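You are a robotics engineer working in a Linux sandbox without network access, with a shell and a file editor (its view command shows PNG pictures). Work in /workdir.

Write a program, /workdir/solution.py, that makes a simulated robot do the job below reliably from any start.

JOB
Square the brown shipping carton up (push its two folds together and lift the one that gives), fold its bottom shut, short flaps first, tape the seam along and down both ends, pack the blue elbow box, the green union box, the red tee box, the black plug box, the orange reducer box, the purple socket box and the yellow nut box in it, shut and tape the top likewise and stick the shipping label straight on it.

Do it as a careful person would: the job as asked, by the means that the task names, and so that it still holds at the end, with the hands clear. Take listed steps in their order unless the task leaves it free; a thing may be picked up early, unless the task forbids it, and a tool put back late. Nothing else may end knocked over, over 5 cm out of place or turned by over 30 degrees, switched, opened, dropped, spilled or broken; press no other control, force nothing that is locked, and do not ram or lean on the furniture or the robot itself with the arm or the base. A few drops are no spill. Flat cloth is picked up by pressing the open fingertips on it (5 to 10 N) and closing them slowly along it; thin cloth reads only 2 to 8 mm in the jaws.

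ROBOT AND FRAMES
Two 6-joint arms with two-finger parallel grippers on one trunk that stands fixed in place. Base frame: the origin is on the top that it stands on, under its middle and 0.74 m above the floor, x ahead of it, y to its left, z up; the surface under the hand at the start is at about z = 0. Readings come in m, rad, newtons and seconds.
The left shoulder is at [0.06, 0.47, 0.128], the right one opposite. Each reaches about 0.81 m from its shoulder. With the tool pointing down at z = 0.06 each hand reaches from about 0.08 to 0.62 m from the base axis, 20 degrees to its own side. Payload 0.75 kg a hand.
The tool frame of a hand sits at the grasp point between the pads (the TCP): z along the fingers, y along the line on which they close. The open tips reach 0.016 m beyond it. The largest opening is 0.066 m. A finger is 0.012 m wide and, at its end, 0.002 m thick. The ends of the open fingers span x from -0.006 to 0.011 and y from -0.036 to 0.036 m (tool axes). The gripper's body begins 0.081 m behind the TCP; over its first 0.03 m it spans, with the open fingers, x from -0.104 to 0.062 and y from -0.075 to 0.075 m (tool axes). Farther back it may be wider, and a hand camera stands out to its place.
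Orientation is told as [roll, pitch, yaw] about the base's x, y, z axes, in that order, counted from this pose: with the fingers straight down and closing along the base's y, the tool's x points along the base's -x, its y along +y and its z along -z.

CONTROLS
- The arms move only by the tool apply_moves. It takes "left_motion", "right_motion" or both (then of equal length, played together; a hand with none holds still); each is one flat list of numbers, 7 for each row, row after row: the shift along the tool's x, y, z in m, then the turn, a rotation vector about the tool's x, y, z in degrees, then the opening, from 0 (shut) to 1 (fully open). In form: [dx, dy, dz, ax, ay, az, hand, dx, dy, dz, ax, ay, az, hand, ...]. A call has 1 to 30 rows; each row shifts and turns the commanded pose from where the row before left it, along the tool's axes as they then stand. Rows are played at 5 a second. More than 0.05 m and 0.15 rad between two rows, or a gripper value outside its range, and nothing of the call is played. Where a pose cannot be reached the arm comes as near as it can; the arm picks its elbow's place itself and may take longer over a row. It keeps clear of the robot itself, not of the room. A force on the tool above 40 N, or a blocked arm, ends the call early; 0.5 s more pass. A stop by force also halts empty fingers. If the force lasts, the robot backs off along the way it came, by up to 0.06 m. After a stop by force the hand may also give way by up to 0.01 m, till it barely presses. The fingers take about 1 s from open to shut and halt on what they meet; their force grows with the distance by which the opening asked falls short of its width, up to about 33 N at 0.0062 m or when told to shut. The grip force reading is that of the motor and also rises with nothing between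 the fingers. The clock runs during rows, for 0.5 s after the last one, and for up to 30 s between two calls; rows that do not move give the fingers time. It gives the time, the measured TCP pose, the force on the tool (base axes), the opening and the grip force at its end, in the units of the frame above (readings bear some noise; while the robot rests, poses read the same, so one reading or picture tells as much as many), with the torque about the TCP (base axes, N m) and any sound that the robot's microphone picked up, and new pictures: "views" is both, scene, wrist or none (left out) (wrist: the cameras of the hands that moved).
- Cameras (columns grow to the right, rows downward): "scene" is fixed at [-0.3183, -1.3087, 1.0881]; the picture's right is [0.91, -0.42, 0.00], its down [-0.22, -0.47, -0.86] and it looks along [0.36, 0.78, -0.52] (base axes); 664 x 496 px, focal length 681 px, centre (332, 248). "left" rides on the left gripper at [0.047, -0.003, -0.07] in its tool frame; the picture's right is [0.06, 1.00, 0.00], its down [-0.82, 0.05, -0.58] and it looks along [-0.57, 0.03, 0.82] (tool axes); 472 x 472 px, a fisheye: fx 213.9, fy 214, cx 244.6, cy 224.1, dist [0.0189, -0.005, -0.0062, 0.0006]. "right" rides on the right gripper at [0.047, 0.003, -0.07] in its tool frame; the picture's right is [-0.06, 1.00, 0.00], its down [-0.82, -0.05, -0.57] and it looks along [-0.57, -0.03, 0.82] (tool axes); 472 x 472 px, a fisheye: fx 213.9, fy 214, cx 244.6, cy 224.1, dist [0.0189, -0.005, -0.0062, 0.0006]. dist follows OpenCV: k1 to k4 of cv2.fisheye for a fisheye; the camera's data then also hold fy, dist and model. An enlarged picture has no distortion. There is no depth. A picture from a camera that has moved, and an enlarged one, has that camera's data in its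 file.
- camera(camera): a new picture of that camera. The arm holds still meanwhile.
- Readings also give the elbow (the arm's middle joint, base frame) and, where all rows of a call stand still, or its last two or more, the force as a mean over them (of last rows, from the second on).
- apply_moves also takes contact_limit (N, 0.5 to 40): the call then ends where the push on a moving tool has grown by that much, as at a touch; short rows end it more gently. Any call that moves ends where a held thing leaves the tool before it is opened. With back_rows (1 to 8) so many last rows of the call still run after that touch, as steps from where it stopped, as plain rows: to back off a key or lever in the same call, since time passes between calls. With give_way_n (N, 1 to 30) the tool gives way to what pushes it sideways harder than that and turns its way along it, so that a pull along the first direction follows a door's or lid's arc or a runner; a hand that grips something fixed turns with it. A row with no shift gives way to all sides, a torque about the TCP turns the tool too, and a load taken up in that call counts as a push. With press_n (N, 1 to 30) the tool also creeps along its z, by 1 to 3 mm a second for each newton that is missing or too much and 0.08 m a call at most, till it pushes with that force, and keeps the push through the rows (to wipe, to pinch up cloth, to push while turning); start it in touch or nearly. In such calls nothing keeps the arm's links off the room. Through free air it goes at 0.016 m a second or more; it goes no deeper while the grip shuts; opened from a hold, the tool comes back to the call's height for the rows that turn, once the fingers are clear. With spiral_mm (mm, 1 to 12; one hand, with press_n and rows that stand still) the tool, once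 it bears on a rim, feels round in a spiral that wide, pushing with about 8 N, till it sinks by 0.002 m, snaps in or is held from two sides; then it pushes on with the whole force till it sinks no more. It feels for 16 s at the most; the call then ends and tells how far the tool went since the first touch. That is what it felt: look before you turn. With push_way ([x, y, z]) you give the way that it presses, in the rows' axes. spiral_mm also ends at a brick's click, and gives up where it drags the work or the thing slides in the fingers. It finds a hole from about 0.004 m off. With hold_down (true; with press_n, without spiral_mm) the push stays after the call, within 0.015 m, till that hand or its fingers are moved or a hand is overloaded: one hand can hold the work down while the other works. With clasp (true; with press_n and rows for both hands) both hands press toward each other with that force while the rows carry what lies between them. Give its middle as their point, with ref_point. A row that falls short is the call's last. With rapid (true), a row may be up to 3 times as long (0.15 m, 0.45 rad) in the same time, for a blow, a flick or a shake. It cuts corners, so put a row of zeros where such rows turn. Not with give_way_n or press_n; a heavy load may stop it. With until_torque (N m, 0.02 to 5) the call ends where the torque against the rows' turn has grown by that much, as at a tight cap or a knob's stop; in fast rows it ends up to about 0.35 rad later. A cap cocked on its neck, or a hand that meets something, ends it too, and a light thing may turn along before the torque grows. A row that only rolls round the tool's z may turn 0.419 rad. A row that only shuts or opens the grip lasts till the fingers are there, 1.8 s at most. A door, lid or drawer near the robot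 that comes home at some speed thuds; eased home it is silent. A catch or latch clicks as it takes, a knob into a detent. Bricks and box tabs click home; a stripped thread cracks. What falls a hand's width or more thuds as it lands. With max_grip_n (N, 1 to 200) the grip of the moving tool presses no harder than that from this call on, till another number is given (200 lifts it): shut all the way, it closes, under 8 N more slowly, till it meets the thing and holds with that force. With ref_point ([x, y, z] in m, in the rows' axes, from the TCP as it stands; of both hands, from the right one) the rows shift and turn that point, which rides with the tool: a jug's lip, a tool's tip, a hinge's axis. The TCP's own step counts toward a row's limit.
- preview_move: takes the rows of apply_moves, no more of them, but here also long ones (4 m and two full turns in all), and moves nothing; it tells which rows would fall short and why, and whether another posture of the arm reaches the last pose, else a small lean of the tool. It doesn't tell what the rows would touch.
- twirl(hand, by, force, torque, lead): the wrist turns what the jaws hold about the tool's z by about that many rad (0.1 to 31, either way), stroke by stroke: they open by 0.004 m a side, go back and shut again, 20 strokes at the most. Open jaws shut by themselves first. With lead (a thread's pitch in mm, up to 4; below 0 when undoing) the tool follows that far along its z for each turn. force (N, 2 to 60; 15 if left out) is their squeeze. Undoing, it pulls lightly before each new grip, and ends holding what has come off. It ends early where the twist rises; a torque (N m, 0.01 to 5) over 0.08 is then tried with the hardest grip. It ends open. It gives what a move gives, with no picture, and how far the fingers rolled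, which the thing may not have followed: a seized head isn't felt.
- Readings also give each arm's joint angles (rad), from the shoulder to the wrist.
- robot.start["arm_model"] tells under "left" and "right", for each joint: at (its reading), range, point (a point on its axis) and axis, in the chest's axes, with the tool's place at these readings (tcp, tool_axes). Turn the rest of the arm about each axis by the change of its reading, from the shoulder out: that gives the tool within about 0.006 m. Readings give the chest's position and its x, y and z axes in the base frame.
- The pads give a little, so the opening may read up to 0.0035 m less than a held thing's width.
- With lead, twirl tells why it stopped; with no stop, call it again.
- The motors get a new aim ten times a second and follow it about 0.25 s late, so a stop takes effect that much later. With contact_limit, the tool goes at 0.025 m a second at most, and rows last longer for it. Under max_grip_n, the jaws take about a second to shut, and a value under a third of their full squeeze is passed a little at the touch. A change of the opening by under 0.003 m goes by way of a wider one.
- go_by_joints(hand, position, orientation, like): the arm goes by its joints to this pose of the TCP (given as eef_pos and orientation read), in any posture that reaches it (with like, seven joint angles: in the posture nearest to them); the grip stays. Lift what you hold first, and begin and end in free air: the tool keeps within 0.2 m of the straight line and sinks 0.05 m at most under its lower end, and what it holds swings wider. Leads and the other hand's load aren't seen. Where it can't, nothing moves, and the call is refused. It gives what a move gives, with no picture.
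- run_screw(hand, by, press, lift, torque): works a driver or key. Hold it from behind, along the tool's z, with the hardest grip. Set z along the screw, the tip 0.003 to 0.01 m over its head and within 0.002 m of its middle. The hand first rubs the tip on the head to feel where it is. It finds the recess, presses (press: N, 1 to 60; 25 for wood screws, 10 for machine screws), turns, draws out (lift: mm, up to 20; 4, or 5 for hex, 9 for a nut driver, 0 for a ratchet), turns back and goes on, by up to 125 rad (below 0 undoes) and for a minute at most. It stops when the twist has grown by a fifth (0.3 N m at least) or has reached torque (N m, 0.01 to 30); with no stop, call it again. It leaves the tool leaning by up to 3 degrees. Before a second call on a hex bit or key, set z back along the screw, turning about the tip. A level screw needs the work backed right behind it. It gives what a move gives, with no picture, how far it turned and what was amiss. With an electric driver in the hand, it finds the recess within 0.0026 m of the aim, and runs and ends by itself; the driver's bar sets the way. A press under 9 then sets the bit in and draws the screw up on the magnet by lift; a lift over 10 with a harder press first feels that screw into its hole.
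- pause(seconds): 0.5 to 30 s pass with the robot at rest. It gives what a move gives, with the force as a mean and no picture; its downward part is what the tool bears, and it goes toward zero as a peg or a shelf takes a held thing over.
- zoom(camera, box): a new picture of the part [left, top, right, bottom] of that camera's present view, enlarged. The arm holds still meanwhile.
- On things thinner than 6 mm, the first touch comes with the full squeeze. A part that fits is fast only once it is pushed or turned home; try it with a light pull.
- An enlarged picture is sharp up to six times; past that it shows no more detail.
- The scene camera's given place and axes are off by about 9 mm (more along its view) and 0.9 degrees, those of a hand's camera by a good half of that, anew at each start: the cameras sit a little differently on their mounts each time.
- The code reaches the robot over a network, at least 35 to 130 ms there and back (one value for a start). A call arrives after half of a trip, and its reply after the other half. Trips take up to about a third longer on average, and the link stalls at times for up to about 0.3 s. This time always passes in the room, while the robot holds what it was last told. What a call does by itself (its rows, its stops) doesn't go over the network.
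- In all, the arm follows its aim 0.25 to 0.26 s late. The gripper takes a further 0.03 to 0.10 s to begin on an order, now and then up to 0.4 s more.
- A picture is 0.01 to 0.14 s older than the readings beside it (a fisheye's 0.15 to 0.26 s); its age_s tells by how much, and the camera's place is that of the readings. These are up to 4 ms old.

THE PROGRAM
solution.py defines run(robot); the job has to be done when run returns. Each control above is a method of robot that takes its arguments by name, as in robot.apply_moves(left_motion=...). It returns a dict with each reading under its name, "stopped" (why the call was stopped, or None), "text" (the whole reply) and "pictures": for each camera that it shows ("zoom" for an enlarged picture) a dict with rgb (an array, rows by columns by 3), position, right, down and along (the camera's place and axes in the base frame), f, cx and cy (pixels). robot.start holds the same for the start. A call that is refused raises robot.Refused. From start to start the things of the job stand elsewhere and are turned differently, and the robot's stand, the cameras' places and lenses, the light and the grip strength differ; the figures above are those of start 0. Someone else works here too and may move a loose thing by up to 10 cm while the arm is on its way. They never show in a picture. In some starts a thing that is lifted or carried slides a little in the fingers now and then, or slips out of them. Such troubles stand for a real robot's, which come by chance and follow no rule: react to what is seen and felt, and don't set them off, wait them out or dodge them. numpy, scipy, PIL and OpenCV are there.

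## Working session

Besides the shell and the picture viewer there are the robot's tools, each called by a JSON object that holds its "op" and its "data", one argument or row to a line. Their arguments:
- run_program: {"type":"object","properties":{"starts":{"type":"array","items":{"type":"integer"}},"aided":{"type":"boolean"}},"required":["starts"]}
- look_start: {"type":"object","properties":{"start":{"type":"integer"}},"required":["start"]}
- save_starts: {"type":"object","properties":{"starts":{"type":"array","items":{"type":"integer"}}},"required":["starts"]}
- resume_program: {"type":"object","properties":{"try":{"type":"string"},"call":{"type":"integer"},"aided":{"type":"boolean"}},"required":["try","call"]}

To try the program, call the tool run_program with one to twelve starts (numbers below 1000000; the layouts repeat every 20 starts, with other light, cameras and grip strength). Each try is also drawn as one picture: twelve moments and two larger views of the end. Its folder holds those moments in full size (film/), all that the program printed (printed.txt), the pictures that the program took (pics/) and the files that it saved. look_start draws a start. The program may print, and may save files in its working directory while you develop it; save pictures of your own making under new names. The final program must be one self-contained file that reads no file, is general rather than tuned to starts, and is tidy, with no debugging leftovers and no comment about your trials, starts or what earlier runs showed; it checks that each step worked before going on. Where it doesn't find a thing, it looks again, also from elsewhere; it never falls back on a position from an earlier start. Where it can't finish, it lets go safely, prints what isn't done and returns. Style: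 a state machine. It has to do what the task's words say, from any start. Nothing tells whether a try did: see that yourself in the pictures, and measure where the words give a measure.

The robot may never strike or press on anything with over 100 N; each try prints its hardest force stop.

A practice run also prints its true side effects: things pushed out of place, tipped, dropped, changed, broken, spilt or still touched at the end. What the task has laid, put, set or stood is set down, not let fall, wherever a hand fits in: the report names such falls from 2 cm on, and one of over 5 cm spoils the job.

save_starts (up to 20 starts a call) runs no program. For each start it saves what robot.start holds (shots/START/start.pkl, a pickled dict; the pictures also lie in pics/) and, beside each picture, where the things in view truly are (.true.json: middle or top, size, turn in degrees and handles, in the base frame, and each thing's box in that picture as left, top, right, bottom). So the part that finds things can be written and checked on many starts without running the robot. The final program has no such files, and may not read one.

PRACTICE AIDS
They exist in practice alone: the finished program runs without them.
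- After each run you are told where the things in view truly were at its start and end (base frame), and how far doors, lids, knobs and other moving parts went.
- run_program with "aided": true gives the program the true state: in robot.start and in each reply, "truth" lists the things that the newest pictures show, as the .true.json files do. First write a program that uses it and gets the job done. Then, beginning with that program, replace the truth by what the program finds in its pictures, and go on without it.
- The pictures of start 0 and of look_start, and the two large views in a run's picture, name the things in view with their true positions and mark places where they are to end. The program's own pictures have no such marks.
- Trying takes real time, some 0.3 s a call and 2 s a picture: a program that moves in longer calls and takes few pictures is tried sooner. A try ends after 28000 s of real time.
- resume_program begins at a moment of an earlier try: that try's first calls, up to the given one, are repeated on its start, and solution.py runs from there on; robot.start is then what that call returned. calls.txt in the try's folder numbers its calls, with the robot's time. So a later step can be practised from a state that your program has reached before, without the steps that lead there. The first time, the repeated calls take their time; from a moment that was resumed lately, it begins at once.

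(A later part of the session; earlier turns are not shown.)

```bash
cd /workdir; cat src/g_eyes.py; cat src/j_boxes.py
```

```text
# ---------------------------------------------------------------- finding and following the things

UNMOVED = np.array([0.0003, 0.0003, 0, 0.2 * DEG, 0, 0])
JUST_FOUND = np.array([0.007, 0.007, 0.0004, 7 * DEG, 0.002, 0.002])
IN_PADS = np.array([0.005, 0.0007, 0.005, 0.6 * DEG, 0.6 * DEG, 4 * DEG])
FOLDED_FLAT, FLAT_LEVEL = 2 * DEG, 0.0066
BOX_STANCES = ((BOX_SIZE[2] / 2, 0, 0), (BOX_SIZE[1] / 2, 90 * DEG, 0), (BOX_SIZE[0] / 2, 0, 89.5 * DEG))


def lying_carton(middle, yaw, skew):
    """The state of the carton on its front wall, with the flaps straight."""
    level = CARD + WIDTH / 2 * np.sin(skew)
    return np.r_[middle[:2], level, yaw, 90 * DEG, 0, skew, np.zeros(8)]


def framed_prints(view, height):
    """Middle and direction of the white patches in a black frame that, at this height, are the size of a box's print."""
    found, white = [], view.rgb.min(axis=2)
    for level in (0.45, 0.7):
        _, patches, stats, _ = cv2.connectedComponentsWithStats((white > level).astype(np.uint8), connectivity=4)
        for k in np.flatnonzero((stats[:, cv2.CC_STAT_AREA] > 50) & (stats[:, cv2.CC_STAT_AREA] < 20000)):
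            patch = (patches == k).astype(np.uint8)
            rays = view.rays(cv2.convexHull(cv2.findNonZero(patch))[:, 0])
            if rays[:, 2].max() < -0.3 and view.p[2] > height:
                corners = view.p + rays * (height - view.p[2]) / rays[:, 2:]
                middle, size, angle = cv2.minAreaRect(corners[:, :2].astype(np.float32))
                surround = view.rgb[cv2.dilate(patch, np.ones((5, 5), np.uint8)) > patch]
                if (0.038 < max(size) < 0.066 and 0.015 < min(size) < 0.032 and np.ptp(surround, axis=1).mean() < 0.14
                        and all(norm(middle - other) > 0.006 for other, _ in found)):
                    found.append((np.array(middle), (angle + 90 * (size[0] < size[1])) * DEG))
    return found


class Eyes:
    """Takes pictures and keeps the estimate in step with them."""

    def __init__(self, robot, arms):
        self.robot, self.arms, self.belief = robot, arms, arms.belief
        self.white, self.whole = {}, {}
        self.tumbled, self.unsure, self.doubts = set(), set(), []
        self.stowed, self.floors, self.sealed = [], (0,), False

    def view(self, camera, picture):
        if camera != "scene" and picture.get("model") == "fisheye":
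            self.arms.settle(camera, picture)
        balls = np.vstack([self.arms.balls(h)[:ARM_BALLS - 1 if h == camera else LOAD.start] for h in HANDS])
        view = View(picture, camera, self.belief, balls, self.white.get(camera))
        self.white[camera] = view.white
        self.whole.setdefault(camera, view)
        return view

    def look(self, camera):
        return self.view(camera, self.robot.camera(camera=camera)["pictures"][camera])

    def close_up(self, point, radius, camera="scene"):
        """An enlarged picture of a ball of space."""
        whole = self.whole[camera]
        whole.place()
        half = np.minimum(whole.focal[0] * radius / norm(point - whole.p), whole.size[1] / 2) * whole.size / whole.size[1]
        centre = np.clip(whole.pixels(np.asarray(point, float)), half, whole.size - half)
        box = np.round(np.r_[centre - half, centre + half]).astype(int).tolist()
        return self.view(camera, self.robot.zoom(camera=camera, box=box)["pictures"]["zoom"])

    def study(self, views, fingers=False, guesses=()):
        """Refine the whole estimate. What is not where it should be is searched for in the same pictures."""
        belief = self.belief
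        names = [n for n in belief.things() if n in THINGS or fingers and n.split()[0] in [v.camera for v in views]]
        for name in names:
            if name in THINGS and name != "leaflet":
                belief.loosen(name, UNMOVED)
        before = belief.snapshot()
        match = fit_edges(views, names)
        lost = [n for n in names if match.denies(n) or n == "carton" and (guesses or match.flaws(n))
                or n == "gun" and {0, 1} & set(match.flaws(n))]
        lost = [n for n in lost if n in THINGS and n not in self.stowed]
        maybe_reversed = match.doubts("black") and "black" not in (*lost, *self.stowed, *belief.holder)
        if lost or maybe_reversed:
            belief.restore(before)
            if maybe_reversed:
                self.seek("black", views)
            for name in lost:
                if not (self.seek_carton(views, guesses) if name == "carton" else self.seek(name, views)):
                    names.remove(name)
                    self.unsure.add(name)
            match = fit_edges(views, names) if names else Match()
        self.unsure -= {name for name in names if match.confirms(name)}
        if match.confirms("carton"):
            self.doubts = []
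        return match

    def trial(self, name, state, spread, views, alone=False):
        """How well a thing's outline can be fitted from one starting state; the estimate stays as it is."""
        belief = self.belief
        with belief.supposing():
            if alone:
                belief.cov[:] = 0
            belief.set(name, state, spread)
            match = fit_edges(views, [name], rounds=3)
            fitted = belief[name].copy()
        for view in views:
            view.place()
        seen, matched = match.tally(name)
        unmistakable = name != "black" or match.confirms(name, 1, least=7) or matched > 0.8 * (match.name == name).sum() > 15
        return Trial(matched - 0.8 * (seen - matched), match.confirms(name) and unmistakable, fitted)

    def over_carton(self, point):
        p, R = self.belief.pose("carton")
        return (np.abs((point - p) @ R)[:2] < (LENGTH / 2, WIDTH / 2)).all()

    def glimpses(self, name, view):
        """Whether a box's colour shows where the box should be; the black one has its print instead."""
        p, R = self.belief.pose(name)
        top = p + np.abs(R[2]) @ BOX_SIZE / 2 * Z
        if name == "black":
            return any(norm(middle - p[:2]) < 0.025 for middle, _ in framed_prints(view, top[2]))
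        grid = np.linspace(-0.035, 0.035, 25)
        pixels = view.pixels(top + np.array([[(x, y, 0) for x in grid] for y in grid]))
        return likeness(view.sample(pixels), name).mean() > 0.1

    def guesses(self, name, colours):
        """States in which a thing would explain a patch of its colour."""
        if name in BOXES:
            stances = BOX_STANCES if name in self.tumbled else BOX_STANCES[:1]
            return [[(*p[:2], floor + z, yaw, roll, pitch) for z, roll, pitch in stances for yaw in np.arange(4) * np.pi / 4]
                    for floor in self.floors for p, area in colours.patches(name, floor + 0.022)
                    if 0.0005 < area < 0.007 and self.may_lie(name, p) and (floor == 0 or self.over_carton(p))]
        if name == "carton":
            return [[lying_carton(p, yaw * DEG, FOLDED_FLAT) for yaw in (-120, -90, -60)]
                    for p, area in colours.patches("card", FLAT_LEVEL) if area > 0.008]
        if name == "feeder":
            return [[(*p[:2], FEEDER_SIZE[2] / 2, yaw * DEG, 0, 0) for yaw in (-130, -90, -50)]
                    for p, area in colours.patches("slate", 0.04) if 0.002 < area < 0.03]
        if name == "gun":
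            turns = itertools.product(range(0, 360, 40), (0, 180)) if name in self.tumbled else [(-35, 0), (0, 0), (35, 0)]
            states = [np.array([0, 0, GUN_WIDTH / 2, yaw * DEG, roll * DEG, 0]) for yaw, roll in turns]
            return [[state + np.r_[(p - attitude(state) @ ROLL) * FLAT, 0, 0, 0] for state in states]
                    for p, area in colours.patches("tape", 0.035) if 0.002 < area < 0.016]
        if name == "leaflet":
            return [[(x, y, 0, 0, 0, 30 * DEG) for x in (0.46, 0.54)] for y in (-0.03, 0.04, 0.11)]
        return []

    def by_print(self, view):
        """States in which the black box would explain a white patch; it has no colour to be found by."""
        states = []
        for top in np.add(self.floors, BOX_SIZE[2]):
            for middle, yaw in framed_prints(view, top):
                states += [np.r_[np.r_[middle, top] - turn(2, a) @ PRINT_AT, a, 0, 0] for a in (yaw, yaw + np.pi)]
        if "black" in self.belief:
            states += [self.belief["black"] + a * np.eye(6)[3] for a in (0, np.pi)]
        return [state for state in states if self.may_lie("black", state[:3])]

    def may_lie(self, name, p):
        """A box lies on the bench, in the carton or on a box in it, and not where another one is."""
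        others = [p - self.belief.pose(n)[0] for n in BOXES if n != name and n in self.belief and n not in self.unsure]
        borne = p[2] < 0.05 or self.over_carton(p) and any(norm(away[:2]) < 0.04 for away in others)
        return borne and p[1] > -0.2 and all(norm(away) > 0.03 for away in others)

    def seek(self, name, views):
        """Search each picture for a thing that rests on the bench. Tells whether it was found."""
        belief = self.belief
        if name in belief.holder:
            return self.seek_held(name, views)
        if name not in THINGS:
            return False
        reach = {"carton": 0.09, "feeder": 0.05, "leaflet": 0.045}.get(name, 0.02)
        swing = (8 if name == "leaflet" else 22) * DEG
        spread = np.r_[JUST_FOUND, 0.002, np.full(8, 0.004)] if name == "carton" else JUST_FOUND
        anywhere = name not in belief or name in self.unsure or name in self.tumbled
        trials = []
        for view in views:
            colours = ColourMap(view, name)
            groups = [group for group in self.guesses(name, colours) if anywhere or norm(group[0][:2] - belief[name][:2]) < 0.18]
            found = [best_by_colour([colours], group, reach, swing) for group in groups[:8]]
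            turns = range(0, 360 if name == "black" else 180 if name in BOXES else 1, 45)
            starts = [state + turned * DEG * np.eye(len(state))[3]
                      for state, support, _ in sorted(found, key=lambda f: -f[1] * f[2])[:2]
                      if support > (0.1 if name == "leaflet" else 0.35) for turned in turns]
            if name == "black":
                starts += [state for state in self.by_print(view) if anywhere or norm(state[:2] - belief[name][:2]) < 0.18]
            trials += [(self.trial(name, state, spread, [view], alone=True), view) for state in starts]
        trials = [(trial, view) for trial, view in trials if trial.good]
        if trials:
            best, view = max(trials, key=lambda pair: pair[0].score)
            belief.set(name, best.state, spread)
            belief.tie(name, view.p, view.twists())
        return bool(trials)

    def seek_held(self, name, views):
        """A held thing can pivot about the line between the pads, and slide across it."""
        p, R = self.belief[name][:3].copy(), attitude(self.belief[name])
        for slides in ([0 * Z], [0.012 * Z, 0.024 * Z, 0.014 * X, -0.014 * X, 0.018 * (Z + X), 0.018 * (Z - X)]):
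            starts = [as_state(pivot @ p + slide, pivot @ R) for slide in slides for pivot in turn(1, np.arange(-56, 41, 8) * DEG)]
            best = max((self.trial(name, state, IN_PADS, views) for state in starts), key=lambda t: t.score)
            if best.good:
                self.belief.set(name, best.state, IN_PADS)
                return True
        return False

    def seek_carton(self, views, guesses):
        """Search round the carton's expected state and some others, then for the flaps that do not fit."""
        belief = self.belief
        spread = np.maximum(belief.spread("carton"), np.r_[0.008, 0.008, 0, 4 * DEG, np.zeros(11)])
        starts = [belief["carton"].copy(), *guesses, *self.doubts]
        trials = [self.trial("carton", state, spread, views) for state in starts]
        for turned in (0, 40, -40) if "carton" in self.unsure else (0,):
            if not max(trials, key=lambda t: t.score).good:
                maps, spin = [ColourMap(view, "carton") for view in views], turned * DEG * np.eye(len(spread))[3]
                moved = [best_by_colour(maps, [state + spin], 0.09, 25 * DEG)[0] for state in starts]
                trials += [self.trial("carton", state, spread, views) for state in moved]
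        best = max(trials, key=lambda t: t.score)
        before = belief.snapshot()
        belief.set("carton", best.state, spread)
        if belief["carton"][SKEW] > 45 * DEG and abs(belief["carton"][4]) < 20 * DEG and not self.sealed:
            for flap in (FRONT, BACK, RIGHT, LEFT):
                self.seek_flap(views, flap)
            best = self.trial("carton", belief["carton"].copy(), belief.spread("carton"), views)
        if not best.good:
            belief.restore(before)
        return best.good

    def seek_flap(self, views, flap):
        """Try an upper flap at every angle, and take the best if it is clearly better than the expected one."""
        state = self.belief["carton"]

        def support(angle):
            state[UPPER + flap], total = angle, 0.0
            for view in views:
                outline = Outline(view, ["carton"], only=4 + flap)
                if len(outline.point):
                    offsets, strength, hidden = outline.search(8)
                    near = np.abs(offsets) < 1 + 0.003 * view.focal[0] / outline.dist[:, None]
                    met = ((strength > 0.15) & near).any(axis=1)
                    total += met.sum() - 0.7 * (~met & ~hidden & ~outline.alike).sum()
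            return total

        expected = state[UPPER + flap]
        angles = np.r_[expected, np.arange(-70, 96, 5) * DEG]
        scores = np.array([support(angle) for angle in angles])
        state[UPPER + flap] = expected
        if scores.max() > max(scores[0], 0) + 8:
            self.belief.set("carton", [angles[scores.argmax()]], [4 * DEG], first=UPPER + flap)


Trial = collections.namedtuple("Trial", "score good state")


# ---------------------------------------------------------------- carrying the small boxes

IN_HAND = np.array([0.003, 0.002, 0.003, 3 * DEG, 3 * DEG, 3 * DEG])
SET_DOWN = np.array([0.003, 0.003, 0.0005, 4 * DEG, 0.002, 0.002])
OFF_CENTRE, FINGER_ROOM, LEANS = 0.008, 0.092, (0, 20, -20, 38, -38)


def plot(centre, yaw, length, width):
    """A rectangle of the bench, as a tall placed solid."""
    return cuboid(length, width, 1.0, ""), turn(2, yaw), np.asarray(centre[:3]) * FLAT


def rim(length, width, z, count=14):
    """Points round a level rectangle."""
    corners = np.array(rectangle(-length / 2, length / 2, -width / 2, width / 2, z))
    return np.vstack([np.linspace(a, b, count, endpoint=False) for a, b in zip(corners, np.roll(corners, -1, axis=0))])


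def gaps_to(points, solids):
    """Distance of each point from the nearest of the placed solids' bounding boxes (negative inside)."""
    least = np.inf
    for solid, R, p in solids:
        least = np.minimum(least, distance_outside(np.abs((np.atleast_2d(points) - p) @ R) - solid.half))
    return least


def stance(R):
    """For a box with axes R: which axis is upright, which is the shorter level one, and the axes set exactly level."""
    upright = int(np.abs(R[2]).argmax())
    up = R[:, upright] * np.sign(R[2, upright])
    tilt = cross(up, Z)
    return upright, 1 if upright == 2 else 2, rot(unit(tilt) * np.arcsin(norm(tilt))) @ R


class Carrying(Surveying):
    def holding(self, name, p, R, opening=0.0):
        """The pose of the hand that brings the thing it holds to a place."""
        state = self.belief[name]
        tool_R = R @ attitude(state).T
        return Pose(p - tool_R @ state[:3], tool_R, opening)

    def box_grip(self, name, side, lean, opening):
        p, R = self.belief.pose(name)
        upright, narrow, level = stance(R)
        down = frame(-Z, side * level[:, narrow])
        tool_R = down @ turn(1, lean * DEG)
        point = p + (BOX_SIZE[upright] / 2 - 0.002 - abs(lean) * 0.0002) * Z - OFF_CENTRE * down[:, 0]
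        return {"hover": [Pose(point - 0.06 * tool_R[:, 2], tool_R, opening)],
                "down": [Pose(point - 0.03 * tool_R[:, 2], tool_R, opening), Pose(point, tool_R, opening)],
                "lift": [Pose(point + 0.06 * Z, tool_R, 0.0)]}

    def box_grips(self, leans):
        return [(abs(lean) / 40 + 30 * (FULL_OPENING - opening), side, lean, opening)
                for side in (1, -1) for lean in leans for opening in (FULL_OPENING, 0.056)]

    def can_grip(self, name, leans=(0,), least=0.004):
        options = self.options(lambda _, *variant: self.box_grip(name, *variant), {"left": self.box_grips(leans)})
        return bool(self.arms.rate("left", options["left"], Room(self.arms, "left", touch=[name], other=False), 1, least))

    def box_dragging(self, hand, name, shift, flip, azimuth, pitch):
        p, R = self.belief.pose(name)
        tool_R = rolled(frame(heading(azimuth, pitch), heading(azimuth + 90)), flip)
        top = p + BOX_SIZE[stance(R)[0]] / 2 * Z - 0.006 * unit(shift)

        def at(share, z):
            return tip_pose(top + share * shift + z * Z, tool_R, 0.018)

        return {"hover": [at(0, 0.045)], "down": [at(0, 0.015), at(0, 0.002)], "drag": [at(1, 0.002)], "leave": [at(1, 0.05)]}

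    def drag_box(self, name):
        """Draw a box that cannot be gripped where it lies out into the open, with the fingertips on its top."""
        arms, belief = self.arms, self.belief
        p = belief.pose(name)[0]
        solids = belief.solids([n for n in belief.things() if n in THINGS and n != name]) + FIXTURES
        shifts = []
        for length, azimuth in itertools.product((0.05, 0.08, 0.11, 0.15), range(0, 360, 20)):
            shift = length * heading(azimuth)
            gaps, reach = gaps_to(p + np.linspace(0, 1, 6)[:, None] * shift, solids), norm((p + shift - SHOULDER["left"]) * FLAT)
            if gaps.min() > min(gaps[0], 0.04) - 0.002:
                shifts.append((length + 4 * max(0, abs(reach - 0.37) - 0.14) + 8 * max(0, 0.06 - gaps[-1]), shift))
        variants = [(2 * cost + abs(pitch - 60) / 150, name, shift, flip, azimuth, pitch)
                    for cost, shift in sorted(shifts, key=lambda s: s[0])[:3]
                    for flip in (0, 1) for azimuth in range(0, 360, 30) for pitch in (70, 55, 42)]
        if not variants:
            raise Trouble(f"the {name} box is hemmed in")
        script = self.prepare(name, self.box_dragging, {"left": variants})
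        script.run("down")
        self.bear_down(["left"], 0.003)
        shift = script.variants["left"][1]
        belief.loosen(name, [0.01, 0.01, 0, 15 * DEG])
        belief[name][:3] += shift
        arms.follow(step=0.008, left=[Pose(arms.pose("left").p + shift)])
        script.run("leave", step=0.02)
        self.eyes.tumbled.add(name)
        self.inspect(name, ["left"], pitch=70)

    def take_box_aside(self, name, needed):
        """Move a box to where it is out of the way and can be gripped from straight above."""
        if name not in self.belief.holder:
            if not self.can_grip(name, LEANS):
                return self.drag_box(name)
            self.pick_box(name, LEANS)
        self.park_box(name, needed)

    def pick_box(self, name, leans=(0,), hand="left"):
        arms, belief = self.arms, self.belief
        if name in self.eyes.unsure:
            self.inspect(name, [hand])
        script = self.prepare(name, lambda _, *variant: self.box_grip(name, *variant), {hand: self.box_grips(leans)})
        script.run("down", step=0.015, slack=0.007)
        arms.grip(**{hand: 0.0})
        if not BOX_SIZE[2] - 0.005 < arms.width(hand) < BOX_SIZE[1] + 0.003:
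            arms.grip(**{hand: FULL_OPENING})
            self.eyes.unsure.add(name)
            self.eyes.tumbled.add(name)
            raise Trouble(f"the {name} box was missed")
        p, R = belief.pose(name)
        if abs(arms.width(hand) + 0.0005 - BOX_SIZE[stance(R)[1]]) > 0.004:
            R = R @ turn(0, -np.pi / 2)
            belief[name][:] = as_state(p * FLAT + BOX_SIZE[stance(R)[0]] / 2 * Z, R)
        arms.hold(name, hand, IN_HAND)
        script.run("lift", step=0.02)
        self.check_held(name)

    def check_held(self, name):
        """See how a thing sits in the fingers now."""
        self.belief.loosen(name, IN_HAND * [1, 0.2, 1, 0.3, 0.3, 3])
        self.eyes.study([self.eyes.look(self.belief.holder[name])])

    def box_placing(self, name, spot, R):
        """Stages that set the held box down with its middle over a spot, turned as R."""
        hand = self.belief.holder[name]
        place = self.holding(name, spot + (BOX_SIZE[stance(R)[0]] / 2 + 0.002) * Z, R)
        opened = min(FULL_OPENING, self.arms.width(hand) + 0.013)
        return {"hover": [Pose(place.p + 0.085 * Z, place.R, 0.0)],
                "down": [Pose(place.p + 0.02 * Z, place.R, 0.0), place],
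                "open": [Pose(place.p, place.R, opened)] * 2,
                "leave": [Pose(place.p + 0.085 * Z, place.R, opened)]}

    def free_spots(self, name, needed):
        """Places (x, y, azimuth) for a box, off the needed plots and with room for the fingers; snug ones come first."""
        belief = self.belief
        places = np.array(list(itertools.product(np.arange(0.04, 0.58, 0.015), np.arange(0.1, 0.545, 0.015), range(0, 180, 30))))
        reach = np.linalg.norm(places[:, :2] - SHOULDER["left"][:2], axis=1)
        places, reach = (values[(reach > 0.2) & (reach < 0.52)] for values in (places, reach))
        others = [n for n in belief.things() if n in THINGS and n != name]
        solids = belief.solids(others) + FIXTURES
        for other in set(others) & set(BOXES):
            p, R = belief.pose(other)
            needed = needed + [plot(p, azimuth_of(R[:, stance(R)[1]]) * DEG, FINGER_ROOM, 0.03)]

        def room(points, solids):
            spread = points @ turn(2, places[:, 2] * DEG).transpose(0, 2, 1) + (places * FLAT)[:, None]
            return gaps_to(spread.reshape(-1, 3), solids).reshape(len(places), -1).min(axis=1)

        gap = np.minimum(room(rim(*BOX_SIZE[:2], 0.02, 3), solids + needed), room(rim(0.03, FINGER_ROOM, 0.02, 3), solids))
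        moved = np.linalg.norm(places[:, :2] - belief.pose(name)[0][:2], axis=1)
        cost = 0.2 * moved + 2 * np.abs(gap - 0.012) + 2 * np.maximum(np.abs(reach - 0.35) - 0.1, 0)
        return [places[i] for i in np.argsort(cost) if gap[i] > 0.007]

    def park_box(self, name, needed):
        """Set the held box down on the bench, where it is out of the way and easy to take up again."""
        hand = self.belief.holder[name]
        _, narrow, level = stance(self.belief.pose(name)[1])
        level = turn(2, (90 - azimuth_of(level[:, narrow])) * DEG) @ level

        def maker(_, place, turned):
            return self.box_placing(name, place * FLAT, turn(2, (place[2] + turned) * DEG) @ level)

        def easy_to_take(place):
            with self.belief.supposing():
                self.belief.let_go(name, SET_DOWN)
                self.belief[name][:] = as_state(place * FLAT + BOX_SIZE[stance(level)[0]] / 2 * Z, turn(2, place[2] * DEG) @ level)
                return self.can_grip(name, least=0.008)

        places = self.free_spots(name, needed)[:400]
        for first in range(0, len(places), 10):
            variants = {hand: [(0.01 * k, place, turned) for k, place in enumerate(filter(easy_to_take, places[first:first + 10]))
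                               for turned in (0, 180)]}
            if self.score(maker, variants) == -1:
                continue
            choices = self.arms.choose(self.options(maker, variants), other=False)
            self.go(choices)
            self.check_held(name)
            script = self.script(maker, {hand: choices[hand].option[2]})
            script.run("down", step=0.015)
            self.set_free(name)
            script.run("open", "leave", step=0.025)
            self.eyes.study([self.eyes.look(hand)])
            return
        raise Trouble(f"there is no room for the {name} box")

    def set_free(self, name, floor=0.0):
        """The held box will now rest level on the floor under it."""
        self.belief.let_go(name, SET_DOWN)
        p, R = self.belief.pose(name)
        upright, _, level = stance(R)
        self.belief.set(name, as_state(p * FLAT + (floor + BOX_SIZE[upright] / 2) * Z, level @ turn(1, 1e-3)), SET_DOWN)

    def lay_down(self, name, hand):
        """Lower a held thing onto whatever is under it, and let go."""
        pose, balls = self.arms.pose(hand), self.arms.balls(hand)[LOAD]
        solids = self.belief.solids([n for n in self.belief.things() if n in THINGS and n not in self.belief.holder])
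        drop = min(min(ball[2], cast(ball[:3], -Z[None], solids)[0][0]) - ball[3] for ball in balls)
        self.arms.follow(step=0.01, must=False, **{hand: [Pose(pose.p - max(0, drop) * Z)]})
        self.belief.let_go(name, JUST_FOUND)
        self.arms.grip(**{hand: FULL_OPENING})
        self.withdraw(hand)

    def box_gap(self, name, plots):
        p, R = self.belief.pose(name)
        return gaps_to(p + MODELS[name].solids[0].corners @ R.T, plots).min()

    def clear_boxes(self, needed):
        """Carry away every box that lies on the needed plots."""
        for _ in range(2 * len(BOXES)):
            name = self.belief.held_by("left")
            if name is None:
                loose = [n for n in BOXES if n not in self.packed]
                in_the_way = [n for n in loose if self.box_gap(n, needed) < 0.002]
                if not in_the_way:
                    return
                name = max(in_the_way, key=lambda n: self.belief[n][1])
            self.take_box_aside(name, needed)
        raise Trouble("the bench does not get clear")
```

```bash
cd /workdir; cat src/n_turning.py src/o_packing.py; cat src/c_things.py
```

```text
# ---------------------------------------------------------------- moving the carton between both hands

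CARTON_PARTS = [("carton", part) for part in range(12)]
WORK_PLACE, TURNING_PLACE = np.array([0.33, -0.025, -52]), np.array([0.31, -0.04, 0.23])
CLASP_BELOW = 0.011


class Turning(Taping):
    def clasping(self, hand, flip, slant, steep, way, goal):
        """The open fingertips press on both end walls and carry the carton to a place, rolling it over on the way."""
        state = self.belief["carton"]
        first, azimuth = state[:3] - CLASP_BELOW * Z * (-1 if self.upright() else 1), state[3] / DEG
        last = np.r_[goal[:2], ON_BOTTOM + CLASP_BELOW if way else first[2]]
        squeeze = (0.01 if way else 0.006) - 0.0015 * min(2, self.failures[self.task()])

        def at(middle, azimuth, pitch=steep, roll=0.0, gap=-squeeze):
            site = Site(np.r_[middle, azimuth * DEG], hand)
            R = rot(heading(azimuth) * slant * DEG) @ site.axes(0, pitch, roll * SIDE[hand] + 180 * flip)
            return tip_pose(site.point(-END - CARD / 2 - gap - 0.006 * np.sin(pitch * DEG), 0, 0), R, FULL_OPENING)

        def toward(low, azimuth, t, share, roll):
            return at(low + t * (TURNING_PLACE - low), azimuth + t * (-85 - azimuth), share * steep, roll)

        swing, turned = ((0, 1), (0.3, 1), (0.6, 1), (1, 0.9), (1, 0.45)), 180 * way
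        if way:
            carry = ([toward(first + 0.09 * Z, azimuth, t, share, 0) for t, share in swing]
                     + [at(TURNING_PLACE, -85, 0, way * roll) for roll in range(0, 181, 20)]
                     + [toward(last + 0.075 * Z, goal[2], t, share, turned) for t, share in swing[::-1]])
        else:
            carry = [at(first + t * (last - first) + 0.014 * Z, azimuth + t * wrap(goal[2] - azimuth, 360)) for t in (0, 0.5, 1)]
        return {"hover": [at(first + 0.05 * Z, azimuth, gap=0.035)], "meet": [at(first, azimuth, gap=0.02)],
                "squeeze": [at(first, azimuth)], "carry": carry, "down": [at(last - (0.004 if way else 0.001) * Z, goal[2], roll=turned)],
                "leave": [at(last, goal[2], roll=turned, gap=0.018), at(last + 0.07 * Z, goal[2], roll=turned, gap=0.035)]}

    @staticmethod
    def clasps(way, goal):
        return dict.fromkeys(HANDS, [(abs(slant) / 200 + (steep - 44) / 25, flip, slant, steep, way, goal) for flip in (0, 1)
                                     for slant in (0, 20, -20, 35, -35, 50, -50) for steep in (44, 52)])

    def carry_carton(self, goal, ways):
        """Bring the carton to a place: rolled over by one of the ways (1, -1), or as it is (0)."""
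        belief = self.belief
        ignore = CARTON_PARTS + self.packed
        variants = self.easiest(self.clasping, [self.clasps(way, goal) for way in ways], ignore)
        script = self.prepare("carton", self.clasping, variants, ignore)
        script.run("meet", step=0.016, slack=0.012)
        script.run("squeeze", step=0.008)
        before = belief["carton"].copy()
        after = standing_carton(goal, True, skew=np.pi - before[SKEW])
        if ways == (0,):
            after[2], after[4:] = before[2], before[4:]
        belief.set("carton", after, np.r_[carton_noise(0.008, 4, 1.5, [1.5] * 4, 0.2, 0.001), np.full(4, 0.01)])
        self.eyes.doubts = [before]
        for name in set(self.packed) & set(belief.things()):
            p, R = belief.pose(name)
            moved = turn(2, after[3] - before[3])
            belief.set(name, as_state(after[:3] + moved @ (p - before[:3]), moved @ R), JUST_FOUND)
        script.run("carry", step=0.016)
        script.run("down", "leave", step=0.012)
        self.inspect("carton")

    def upright(self):
        return bool(self.belief["carton"][2] < (ON_BOTTOM + ON_FLAPS) / 2)

    def ease(self, job, place, upright):
        """The planner's score for packing, folding or taping with the carton at a place; -1 if it cannot be done there."""
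        belief = self.belief
        with belief.supposing():
            if job == "pack":
                belief["carton"][:] = standing_carton(place, upright, SPLAYED)
                return self.ease_of_packing() + 0.25
            if job == "fold":
                steps = [(self.creasing, self.CREASES, (0, 0), SHORT_FLAPS), (self.straddling, self.STRADDLES, (0, CREASED), UPPER_FLAPS)]
            else:
                steps = [(self.stroking, self.STROKES, (SPRUNG_BACK, TUCKED), UPPER_FLAPS)]
                belief["gun"][:], belief.holder["gun"] = GUN_HELD, "right"
            scores = []
            for maker, variants, folds, flaps in steps:
                belief["carton"][:] = standing_carton(place, upright, *folds)
                scores.append(self.score(maker, variants, [*flaps, *BOXES], ["carton"]))
            return min(scores)

    def ease_of_carrying(self, place, ways):
        """The planner's score for carrying the carton to a place by one of the ways; with none, for taking it up there."""
        with self.belief.supposing():
            if not ways:
                self.belief["carton"][:] = standing_carton(place, False)
            ignore = CARTON_PARTS + (self.packed if ways else list(BOXES))
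            return max(self.score(self.clasping, self.clasps(way, place), ignore) for way in ways or (0,))

    def choose_place(self, jobs, upright, ways=(), wanted=0.75):
        """Find where the carton stands free and suits the first of the jobs, and the others too if possible."""
        obstacles = self.obstacles() + self.belief.solids([n for n in BOXES if ways and n not in self.packed])
        outline = np.vstack([rim(2 * END, 2 * HALF, z) for z in (0.01, 0.06)]
                            + [rim(2 * END, 2 * HALF + 2 * FLAP - 0.02, 0.11)] * upright)
        ranked = []
        for place in map(np.array, itertools.product(np.arange(0.29, 0.38, 0.02), np.arange(-0.06, 0.11, 0.02), range(-74, -33, 4))):
            gap = gaps_to(placed(outline, place), obstacles).min()
            if gap > 0.01:
                ranked.append((0.1 * norm((place - WORK_PLACE) / [0.04, 0.05, 10]) + 25 * max(0, 0.03 - gap), place))
        best = np.inf, None
        for cost, place in sorted(ranked, key=lambda r: r[0])[:200]:
            for weight, job in zip((3, 1, 1.5), jobs):
                if cost < best[0]:
                    cost += weight * max(0, wanted - self.ease(job, place, upright))
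            if cost < best[0]:
                carrying = self.ease_of_carrying(place, ways)
                cost += 12 if carrying == -1 else 2 * max(0, 0.4 - carrying)
            best = min(best, (cost, place), key=lambda r: r[0])
        if best[0] > 12:
            raise Trouble("there is no room to work on the carton")
        return best[1]

    def suit_carton_to(self, *jobs):
        """Shift the carton if the first of the jobs is hard to do where it stands, or has proved so."""
        place, upright = place_of(self.belief["carton"]), self.upright()
        ease = self.ease(jobs[0], place, upright)
        if ease < (0.45 if jobs[0] == "tape" else 0.35) or self.cramped:
            goal = self.choose_place(jobs[:1] if self.cramped else jobs, upright, (0,), 0.95 if self.cramped else 0.75)
            if self.cramped or self.ease(jobs[0], goal, upright) > ease + 0.15:
                self.cramped = False
                self.carry_carton(goal, (0,))

    def suit_lying_carton(self):
        """Shift the opened carton if the left hand cannot well stand it up from where it lies."""
        state = self.belief["carton"]
        best = self.ease_of_standing_up(state) + 0.15, None
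        if best[0] > 0.4:
            return
        obstacles, outline = self.obstacles() + self.belief.solids(BOXES), rim(LENGTH + 0.02, FLAT_DEPTH, 0.03)
        for place in map(np.array, itertools.product((0.27, 0.3, 0.33), (0.1, 0.13, 0.16, 0.19), (-100, -90, -80))):
            if gaps_to(placed(outline, place), obstacles).min() > 0.012:
                ease = self.ease_of_standing_up(lying_carton(place, place[2] * DEG, state[SKEW]))
                if ease > best[0]:
                    best = max(best, (min(ease, self.ease_of_carrying(place, (0,)) + 0.3), place), key=lambda r: r[0])
        if best[1] is not None:
            self.carry_carton(best[1], (0,))


# ---------------------------------------------------------------- packing

SLOTS = [(s, w) for w in (-0.033, 0.033) for s in (0.028, -0.028)]


class Packing(Turning):
    def in_carton(self, name):
        return name not in self.belief.holder and name not in self.eyes.unsure and self.eyes.over_carton(self.belief.pose(name)[0])

    def level_at(self, s, w):
        """The height of what lies in the carton under a box that is set down here."""
        site = self.site("left")
        points = site.point(s, w, 0) * FLAT + rim(0.03, 0.046, 1.0, 3) @ site.R.T
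        solids = self.belief.solids(self.packed)
        return max([CARTON_FLOOR] + [1 - cast(point, -Z[None], solids)[0][0] for point in points if solids])

    def packing(self, hand, name, slot, floor, lean, nod, righted):
        """Boxes go in across the seam, with the hand's camera over the nearer long wall. The hand may lean
        along the seam, to pass between the short flaps, and nod, to keep its camera off the long one."""
        site, (s, w) = self.site("left"), slot
        down = frame(-Z, np.sign(w) * site.R[:, 0])
        held = down @ attitude(self.belief[name])
        _, narrow, level = stance(held)
        level = turn(2, wrap(azimuth_of(site.R[:, 0]) - azimuth_of(level[:, narrow]), 180) * DEG) @ level
        spot = site.point(s, w, 0) * FLAT
        R = rot(site.R @ [nod * np.sign(w), -lean, 0] * DEG) @ rot(righted * rotvec(level @ held.T)) @ held
        place = self.holding(name, spot + (floor + np.abs(R[2]) @ BOX_SIZE / 2 + 0.003) * Z, R)
        opened = min(FULL_OPENING, self.arms.width(hand) + 0.012)
        outward = cross(unit((spot - SHOULDER[hand]) * FLAT), Z) * DEG
        hover = Pose(site.middle * FLAT + 0.235 * Z, rot((26 - lean / 2) * outward) @ place.R, 0.0)
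        above = Pose(place.p * FLAT + 0.145 * Z, rot((8 - lean / 4) * outward) @ place.R, 0.0)
        near = [Pose(place.p * FLAT + max(z, place.p[2] + 0.02) * Z, place.R, 0.0) for z in (0.105, 0.06)]
        return {"hover": [hover], "above": [above, *near], "down": [place], "open": [place._replace(opening=opened)] * 2,
                "leave": [pose._replace(opening=opened) for pose in (near[0], above, hover)]}

    @staticmethod
    def packings(name, slots, floors, rightings=(1, 0.5, 0)):
        return {"left": [(20 * (floor - min(floors)) + 0.02 * k + np.hypot(lean, nod) / 45 + 0.5 * (1 - righted),
                          name, slot, floor, lean, nod, righted)
                         for k, (slot, floor) in enumerate(zip(slots, floors)) if floor < min(floors) + 0.02
                         for lean in ((0, 5, 10, 15) if slot[0] > 0 else (-8, -4, 0, 4))
                         for nod in (0, 3, 6) for righted in rightings]}

    def ease_of_packing(self):
        """The planner's score for the least handy slot, with a box held squarely."""
        belief = self.belief
        belief.absent.update(BOXES[1:])
        belief[BOXES[0]][:], belief.holder[BOXES[0]] = [OFF_CENTRE / 2, 0, BOX_SIZE[2] / 2 - 0.002, 0, np.pi, 0], "left"
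        return min(self.score(self.packing, self.packings(BOXES[0], [slot], [CARTON_FLOOR], [1]), touch=["carton"]) for slot in SLOTS)

    def pack_box(self, name):
        belief = self.belief
        if name not in belief.holder:
            if name in self.eyes.unsure:
                return self.inspect(name, ["left"])
            if not self.can_grip(name):
                return self.take_box_aside(name, self.carton_plots())
            self.pick_box(name)
        belief.loosen(name, IN_HAND * [1, 0.2, 1, 0.3, 0.3, 3])
        variants = self.packings(name, SLOTS, [self.level_at(*slot) for slot in SLOTS])
        script = self.prepare("carton", self.packing, variants, touch=["carton", *self.packed])
        script.run("above", step=0.02, slack=0.012)
        script.run("down", step=0.012)
        self.set_free(name, script.variants["left"][2])
        script.run("open", "leave", step=0.025)
        view = self.eyes.look("left")
        if self.eyes.study([view]).confirms(name) or self.eyes.glimpses(name, view):
            self.eyes.unsure.discard(name)
        else:
            self.inspect(name, ["left"], pitch=80)

    def carton_plots(self):
        state = self.belief["carton"]
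        return [plot(state, state[3], LENGTH + 0.14, WIDTH + 0.24)]


# ---------------------------------------------------------------- models of the things

class Solid:
    """A convex body between a lower and an upper outline, both counter-clockwise about its z."""

    def __init__(self, low, high, colour):
        low, high = np.array(low, float), np.array(high, float)
        k = len(low)
        i = np.arange(k)
        following = (i + 1) % k
        self.normals = np.vstack([unit(np.cross(low[following] - low, high - low)), -Z, Z])
        self.offsets = (self.normals * np.vstack([low, low[0], high[0]])).sum(axis=1)
        self.corners = np.vstack([low, high])
        self.starts = np.vstack([low, low, high])
        self.ends = np.vstack([high, low[following], high[following]])
        self.faces = np.column_stack([np.r_[i, i, i], np.r_[(i - 1) % k, np.full(k, k), np.full(k, k + 1)]])
        self.drawn = np.ones(3 * k, bool)
        self.half = np.abs(self.corners).max(axis=0)
        self.colour = colour

    def hit(self, origin, rays):
        """How far each ray runs before it enters the solid (inf if it misses), and through which face."""
        slope = rays @ self.normals.T
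        slope[np.abs(slope) < 1e-9] = 1e-9
        t = (self.offsets - self.normals @ origin) / slope
        entering = np.where(slope < 0, t, -np.inf)
        face = entering.argmax(axis=1)
        enter = entering[np.arange(len(rays)), face]
        leave = np.where(slope > 0, t, np.inf).min(axis=1)
        return np.where((enter < leave) & (enter > 0), enter, np.inf), face


def rectangle(x0, x1, y0, y1, z):
    return [(x0, y0, z), (x1, y0, z), (x1, y1, z), (x0, y1, z)]


def cuboid(x, y, z, colour, drawn=True):
    solid = Solid(*(rectangle(-x / 2, x / 2, -y / 2, y / 2, level) for level in (-z / 2, z / 2)), colour)
    solid.drawn[:] = drawn
    return solid


def cylinder(radius, length, colour, sides=20):
    ring = radius * turn(2, np.arange(sides) * 2 * np.pi / sides)[:, :, 0]
    return Solid(ring - length / 2 * Z, ring + length / 2 * Z, colour)


def attitude(state):
    """Axes of a state that begins x, y, z, yaw, roll, pitch."""
    return turn(2, state[3]) @ turn(1, state[5]) @ turn(0, state[4])


def as_state(p, R):
    return np.r_[p, np.arctan2(R[1, 0], R[0, 0]), np.arctan2(R[2, 1], R[2, 2]), -np.arcsin(np.clip(R[2, 0], -1, 1))]


class Rigid:
    """Solids fixed to one another; the state is x, y, z, yaw, roll, pitch."""

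    def __init__(self, *parts):
        self.solids = [solid for solid, _ in parts]
        self.places = np.array([place for _, place in parts], float)

    def place(self, state):
        R = attitude(state)
        return np.repeat(R[None], len(self.solids), axis=0), state[:3] + self.places @ R.T


LENGTH, WIDTH, CARD, FLAP = 0.22, 0.15, 0.004, 0.075
LONG_HINGE, SHORT_HINGE = 0.0507, 0.047
SKEW, UPPER, LOWER = 6, 7, 11
FRONT, RIGHT, BACK, LEFT = range(4)
ON_FLAPS, ON_BOTTOM, CARTON_FLOOR = LONG_HINGE + FLAP, LONG_HINGE + CARD / 2, 2 * CARD


class Carton:
    """Four hinged walls and eight flaps.

    The state goes on with the angle between the front and the end walls, and the folds of the
    upper and the lower flaps (inward is positive) in the order front, right, back, left.
    The carton's x runs along the seam and its z toward the upper flaps.
    """

    def __init__(self):
        self.hinges = np.array([LONG_HINGE, SHORT_HINGE] * 2)
        walls = [cuboid(span, CARD, 2 * h, "card") for span, h in zip([LENGTH, WIDTH] * 2, self.hinges)]
        flaps = [cuboid(span, CARD, FLAP, "card") for span in [LENGTH, WIDTH - 0.006] * 2]
        self.solids = walls + flaps + flaps

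    @staticmethod
    def folds(skew):
        across = WIDTH / 2 * np.array([np.cos(skew), np.sin(skew), 0])
        return np.array([i * LENGTH / 2 * X + j * across for i, j in ((-1, -1), (1, -1), (1, 1), (-1, 1))])

    def place(self, state):
        folds = self.folds(state[SKEW])
        following = folds[[1, 2, 3, 0]]
        along = unit(following - folds)
        inward = np.column_stack([-along[:, 1], along[:, 0], np.zeros(4)])
        middles = (folds + following) / 2 - CARD / 2 * inward
        axes, centres = [np.stack([along, inward, np.tile(Z, (4, 1))], axis=2)], [middles]
        for first, up in ((UPPER, 1), (LOWER, -1)):
            c, s = np.cos(state[first:first + 4, None]), np.sin(state[first:first + 4, None])
            outward = c * up * Z + s * inward
            axes.append(np.stack([up * along, c * inward - s * up * Z, outward], axis=2))
            centres.append(middles + up * self.hinges[:, None] * Z + FLAP / 2 * outward)
        R = attitude(state)
        return R @ np.concatenate(axes), state[:3] + np.concatenate(centres) @ R.T


class Fingers:
    """A hand's two fingers in its tool frame; the state is the opening."""

    def __init__(self):
        self.solids = []
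        for side in (1, -1):
            root, middle, end = ((x0, x1, *sorted((-0.001 * side, y * side))) for x0, x1, y in
                                 ((-0.022, 0.03, 0.055), (-0.008, 0.016, 0.021), (-0.0005, 0.009, 0.001)))
            front = Solid(rectangle(*middle, -0.02), rectangle(*end, 0.02), "black")
            rear = Solid(rectangle(*root, -0.025), rectangle(*middle, 0.025), "black")
            front.drawn[4:8] = rear.drawn[:] = False
            self.solids += [front, rear]

    @staticmethod
    def place(state):
        y = state[0] / 2 + 0.001
        return np.array([np.eye(3)] * 4), np.array([(0, s * y, TIP - back) for s in (1, -1) for back in (0.02, 0.065)])


BOXES = ("blue", "green", "red", "black", "orange", "purple", "yellow")
BOX_SIZE = np.array([0.06, 0.042, 0.036])
PRINT_AT = np.array([0, -0.006, 0.018])
FEEDER_SIZE, LABEL_ON_FEEDER = np.array([0.117, 0.1065, 0.073]), np.array([0, -0.026, 0.039])
LABEL_WIDTH, LABEL_LENGTH = 0.076, 0.114
ROLL, ROLLER = np.array([0.035, 0.0095, 0]), np.array([0.1415, -0.0495, 0])
ROLLER_RADIUS, GUN_WIDTH = 0.012, 0.058


class Label:
    """A chain of strips along its y, from the middle of the end that is gripped; the state goes on with the bends."""

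    STRIPS = 4

    def __init__(self):
        self.solids = [cuboid(LABEL_WIDTH, LABEL_LENGTH / self.STRIPS, 0.001, "paper")] * self.STRIPS

    def place(self, state):
        axes = attitude(state) @ turn(0, -np.r_[0, np.cumsum(state[6:])])
        along = axes[:, :, 1] * LABEL_LENGTH / self.STRIPS
        return axes, state[:3] + np.cumsum(along, axis=0) - along / 2


MODELS = {name: Rigid((cuboid(*BOX_SIZE, name), (0, 0, 0))) for name in BOXES}
MODELS["black"] = Rigid((cuboid(*BOX_SIZE, "black"), (0, 0, 0)), (cuboid(0.0526, 0.024, 0.0004, "print"), PRINT_AT))
MODELS["carton"] = Carton()
MODELS["left fingers"] = MODELS["right fingers"] = Fingers()
FEEDER_BODY, SHEET = (cuboid(*FEEDER_SIZE, "slate"), (0, 0.0043, 0)), cuboid(LABEL_WIDTH, LABEL_LENGTH, 0.001, "paper")
MODELS["feeder"], MODELS["bare feeder"] = Rigid(FEEDER_BODY, (SHEET, LABEL_ON_FEEDER)), Rigid(FEEDER_BODY)
MODELS["label"] = Label()
MODELS["leaflet"] = Rigid((cuboid(0.1, 0.42, 0.302, "", False), (0.05, 0, 0.156)),
                          (cuboid(0.001, 0.099, 0.067, "card"), (-0.001, -0.1025, 0.0505)),
                          (cuboid(0.001, 0.08, 0.045, "card", False), (-0.001, 0.1, 0.055)),
                          (cuboid(0.001, 0.05, 0.035, "card", False), (-0.001, 0.151, 0.224)))
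MODELS["gun"] = Rigid((cuboid(0.131, 0.022, 0.032, "red"), (-0.088, -0.017, 0)),
                      (cylinder(0.053, 0.048, "tape"), ROLL),
                      (cylinder(0.037, 0.054, "red"), ROLL),
                      (cylinder(ROLLER_RADIUS + 0.001, 0.049, "tape", 12), ROLLER),
                      (cylinder(ROLLER_RADIUS - 0.001, 0.052, "black", 12), ROLLER))

THINGS = ("carton", "gun", "feeder", "leaflet", *BOXES, "label", "bare feeder")
MASS = {"gun": 0.35, **dict.fromkeys(BOXES, 0.05)}
CARRIED_BALLS = {name: np.array([[-0.013, 0, 0, 0.029], [0.013, 0, 0, 0.029]]) for name in BOXES}
CARRIED_BALLS["label"] = np.array([[0, 0.03, 0.008, 0.04], [0, 0.08, -0.006, 0.045]])
CARRIED_BALLS["gun"] = np.array([[-0.138, -0.017, 0, 0.02], [-0.1, -0.017, 0, 0.02],
                                 *([*(ROLL + 0.024 * heading(azimuth)), 0.038] for azimuth in range(0, 360, 72)),
                                 [0.1, -0.025, 0, 0.028], *([*ROLLER[:2], z, 0.013] for z in (-0.016, 0.016))])


def fixture(centre, size, lean=0.0):
    return cuboid(*size, ""), turn(1, lean), np.array(centre, float)


POLE = [fixture((-0.082, 0, 0.36), (0.042, 0.042, 0.68), -0.273), fixture((0, 0, 0.045), (0.09, 0.09, 0.09))]
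ARM_BASE = {h: [fixture(SHOULDER[h] - 0.043 * Z, (0.1, 0.1, 0.17)), fixture(SHOULDER[h] - 0.11 * Z, (0.19, 0.19, 0.036)),
                fixture(SHOULDER[h] - [0.14, 0, 0.088], (0.14, 0.11, 0.08))] for h in HANDS}
FIXTURES = POLE + ARM_BASE["left"] + ARM_BASE["right"]
```

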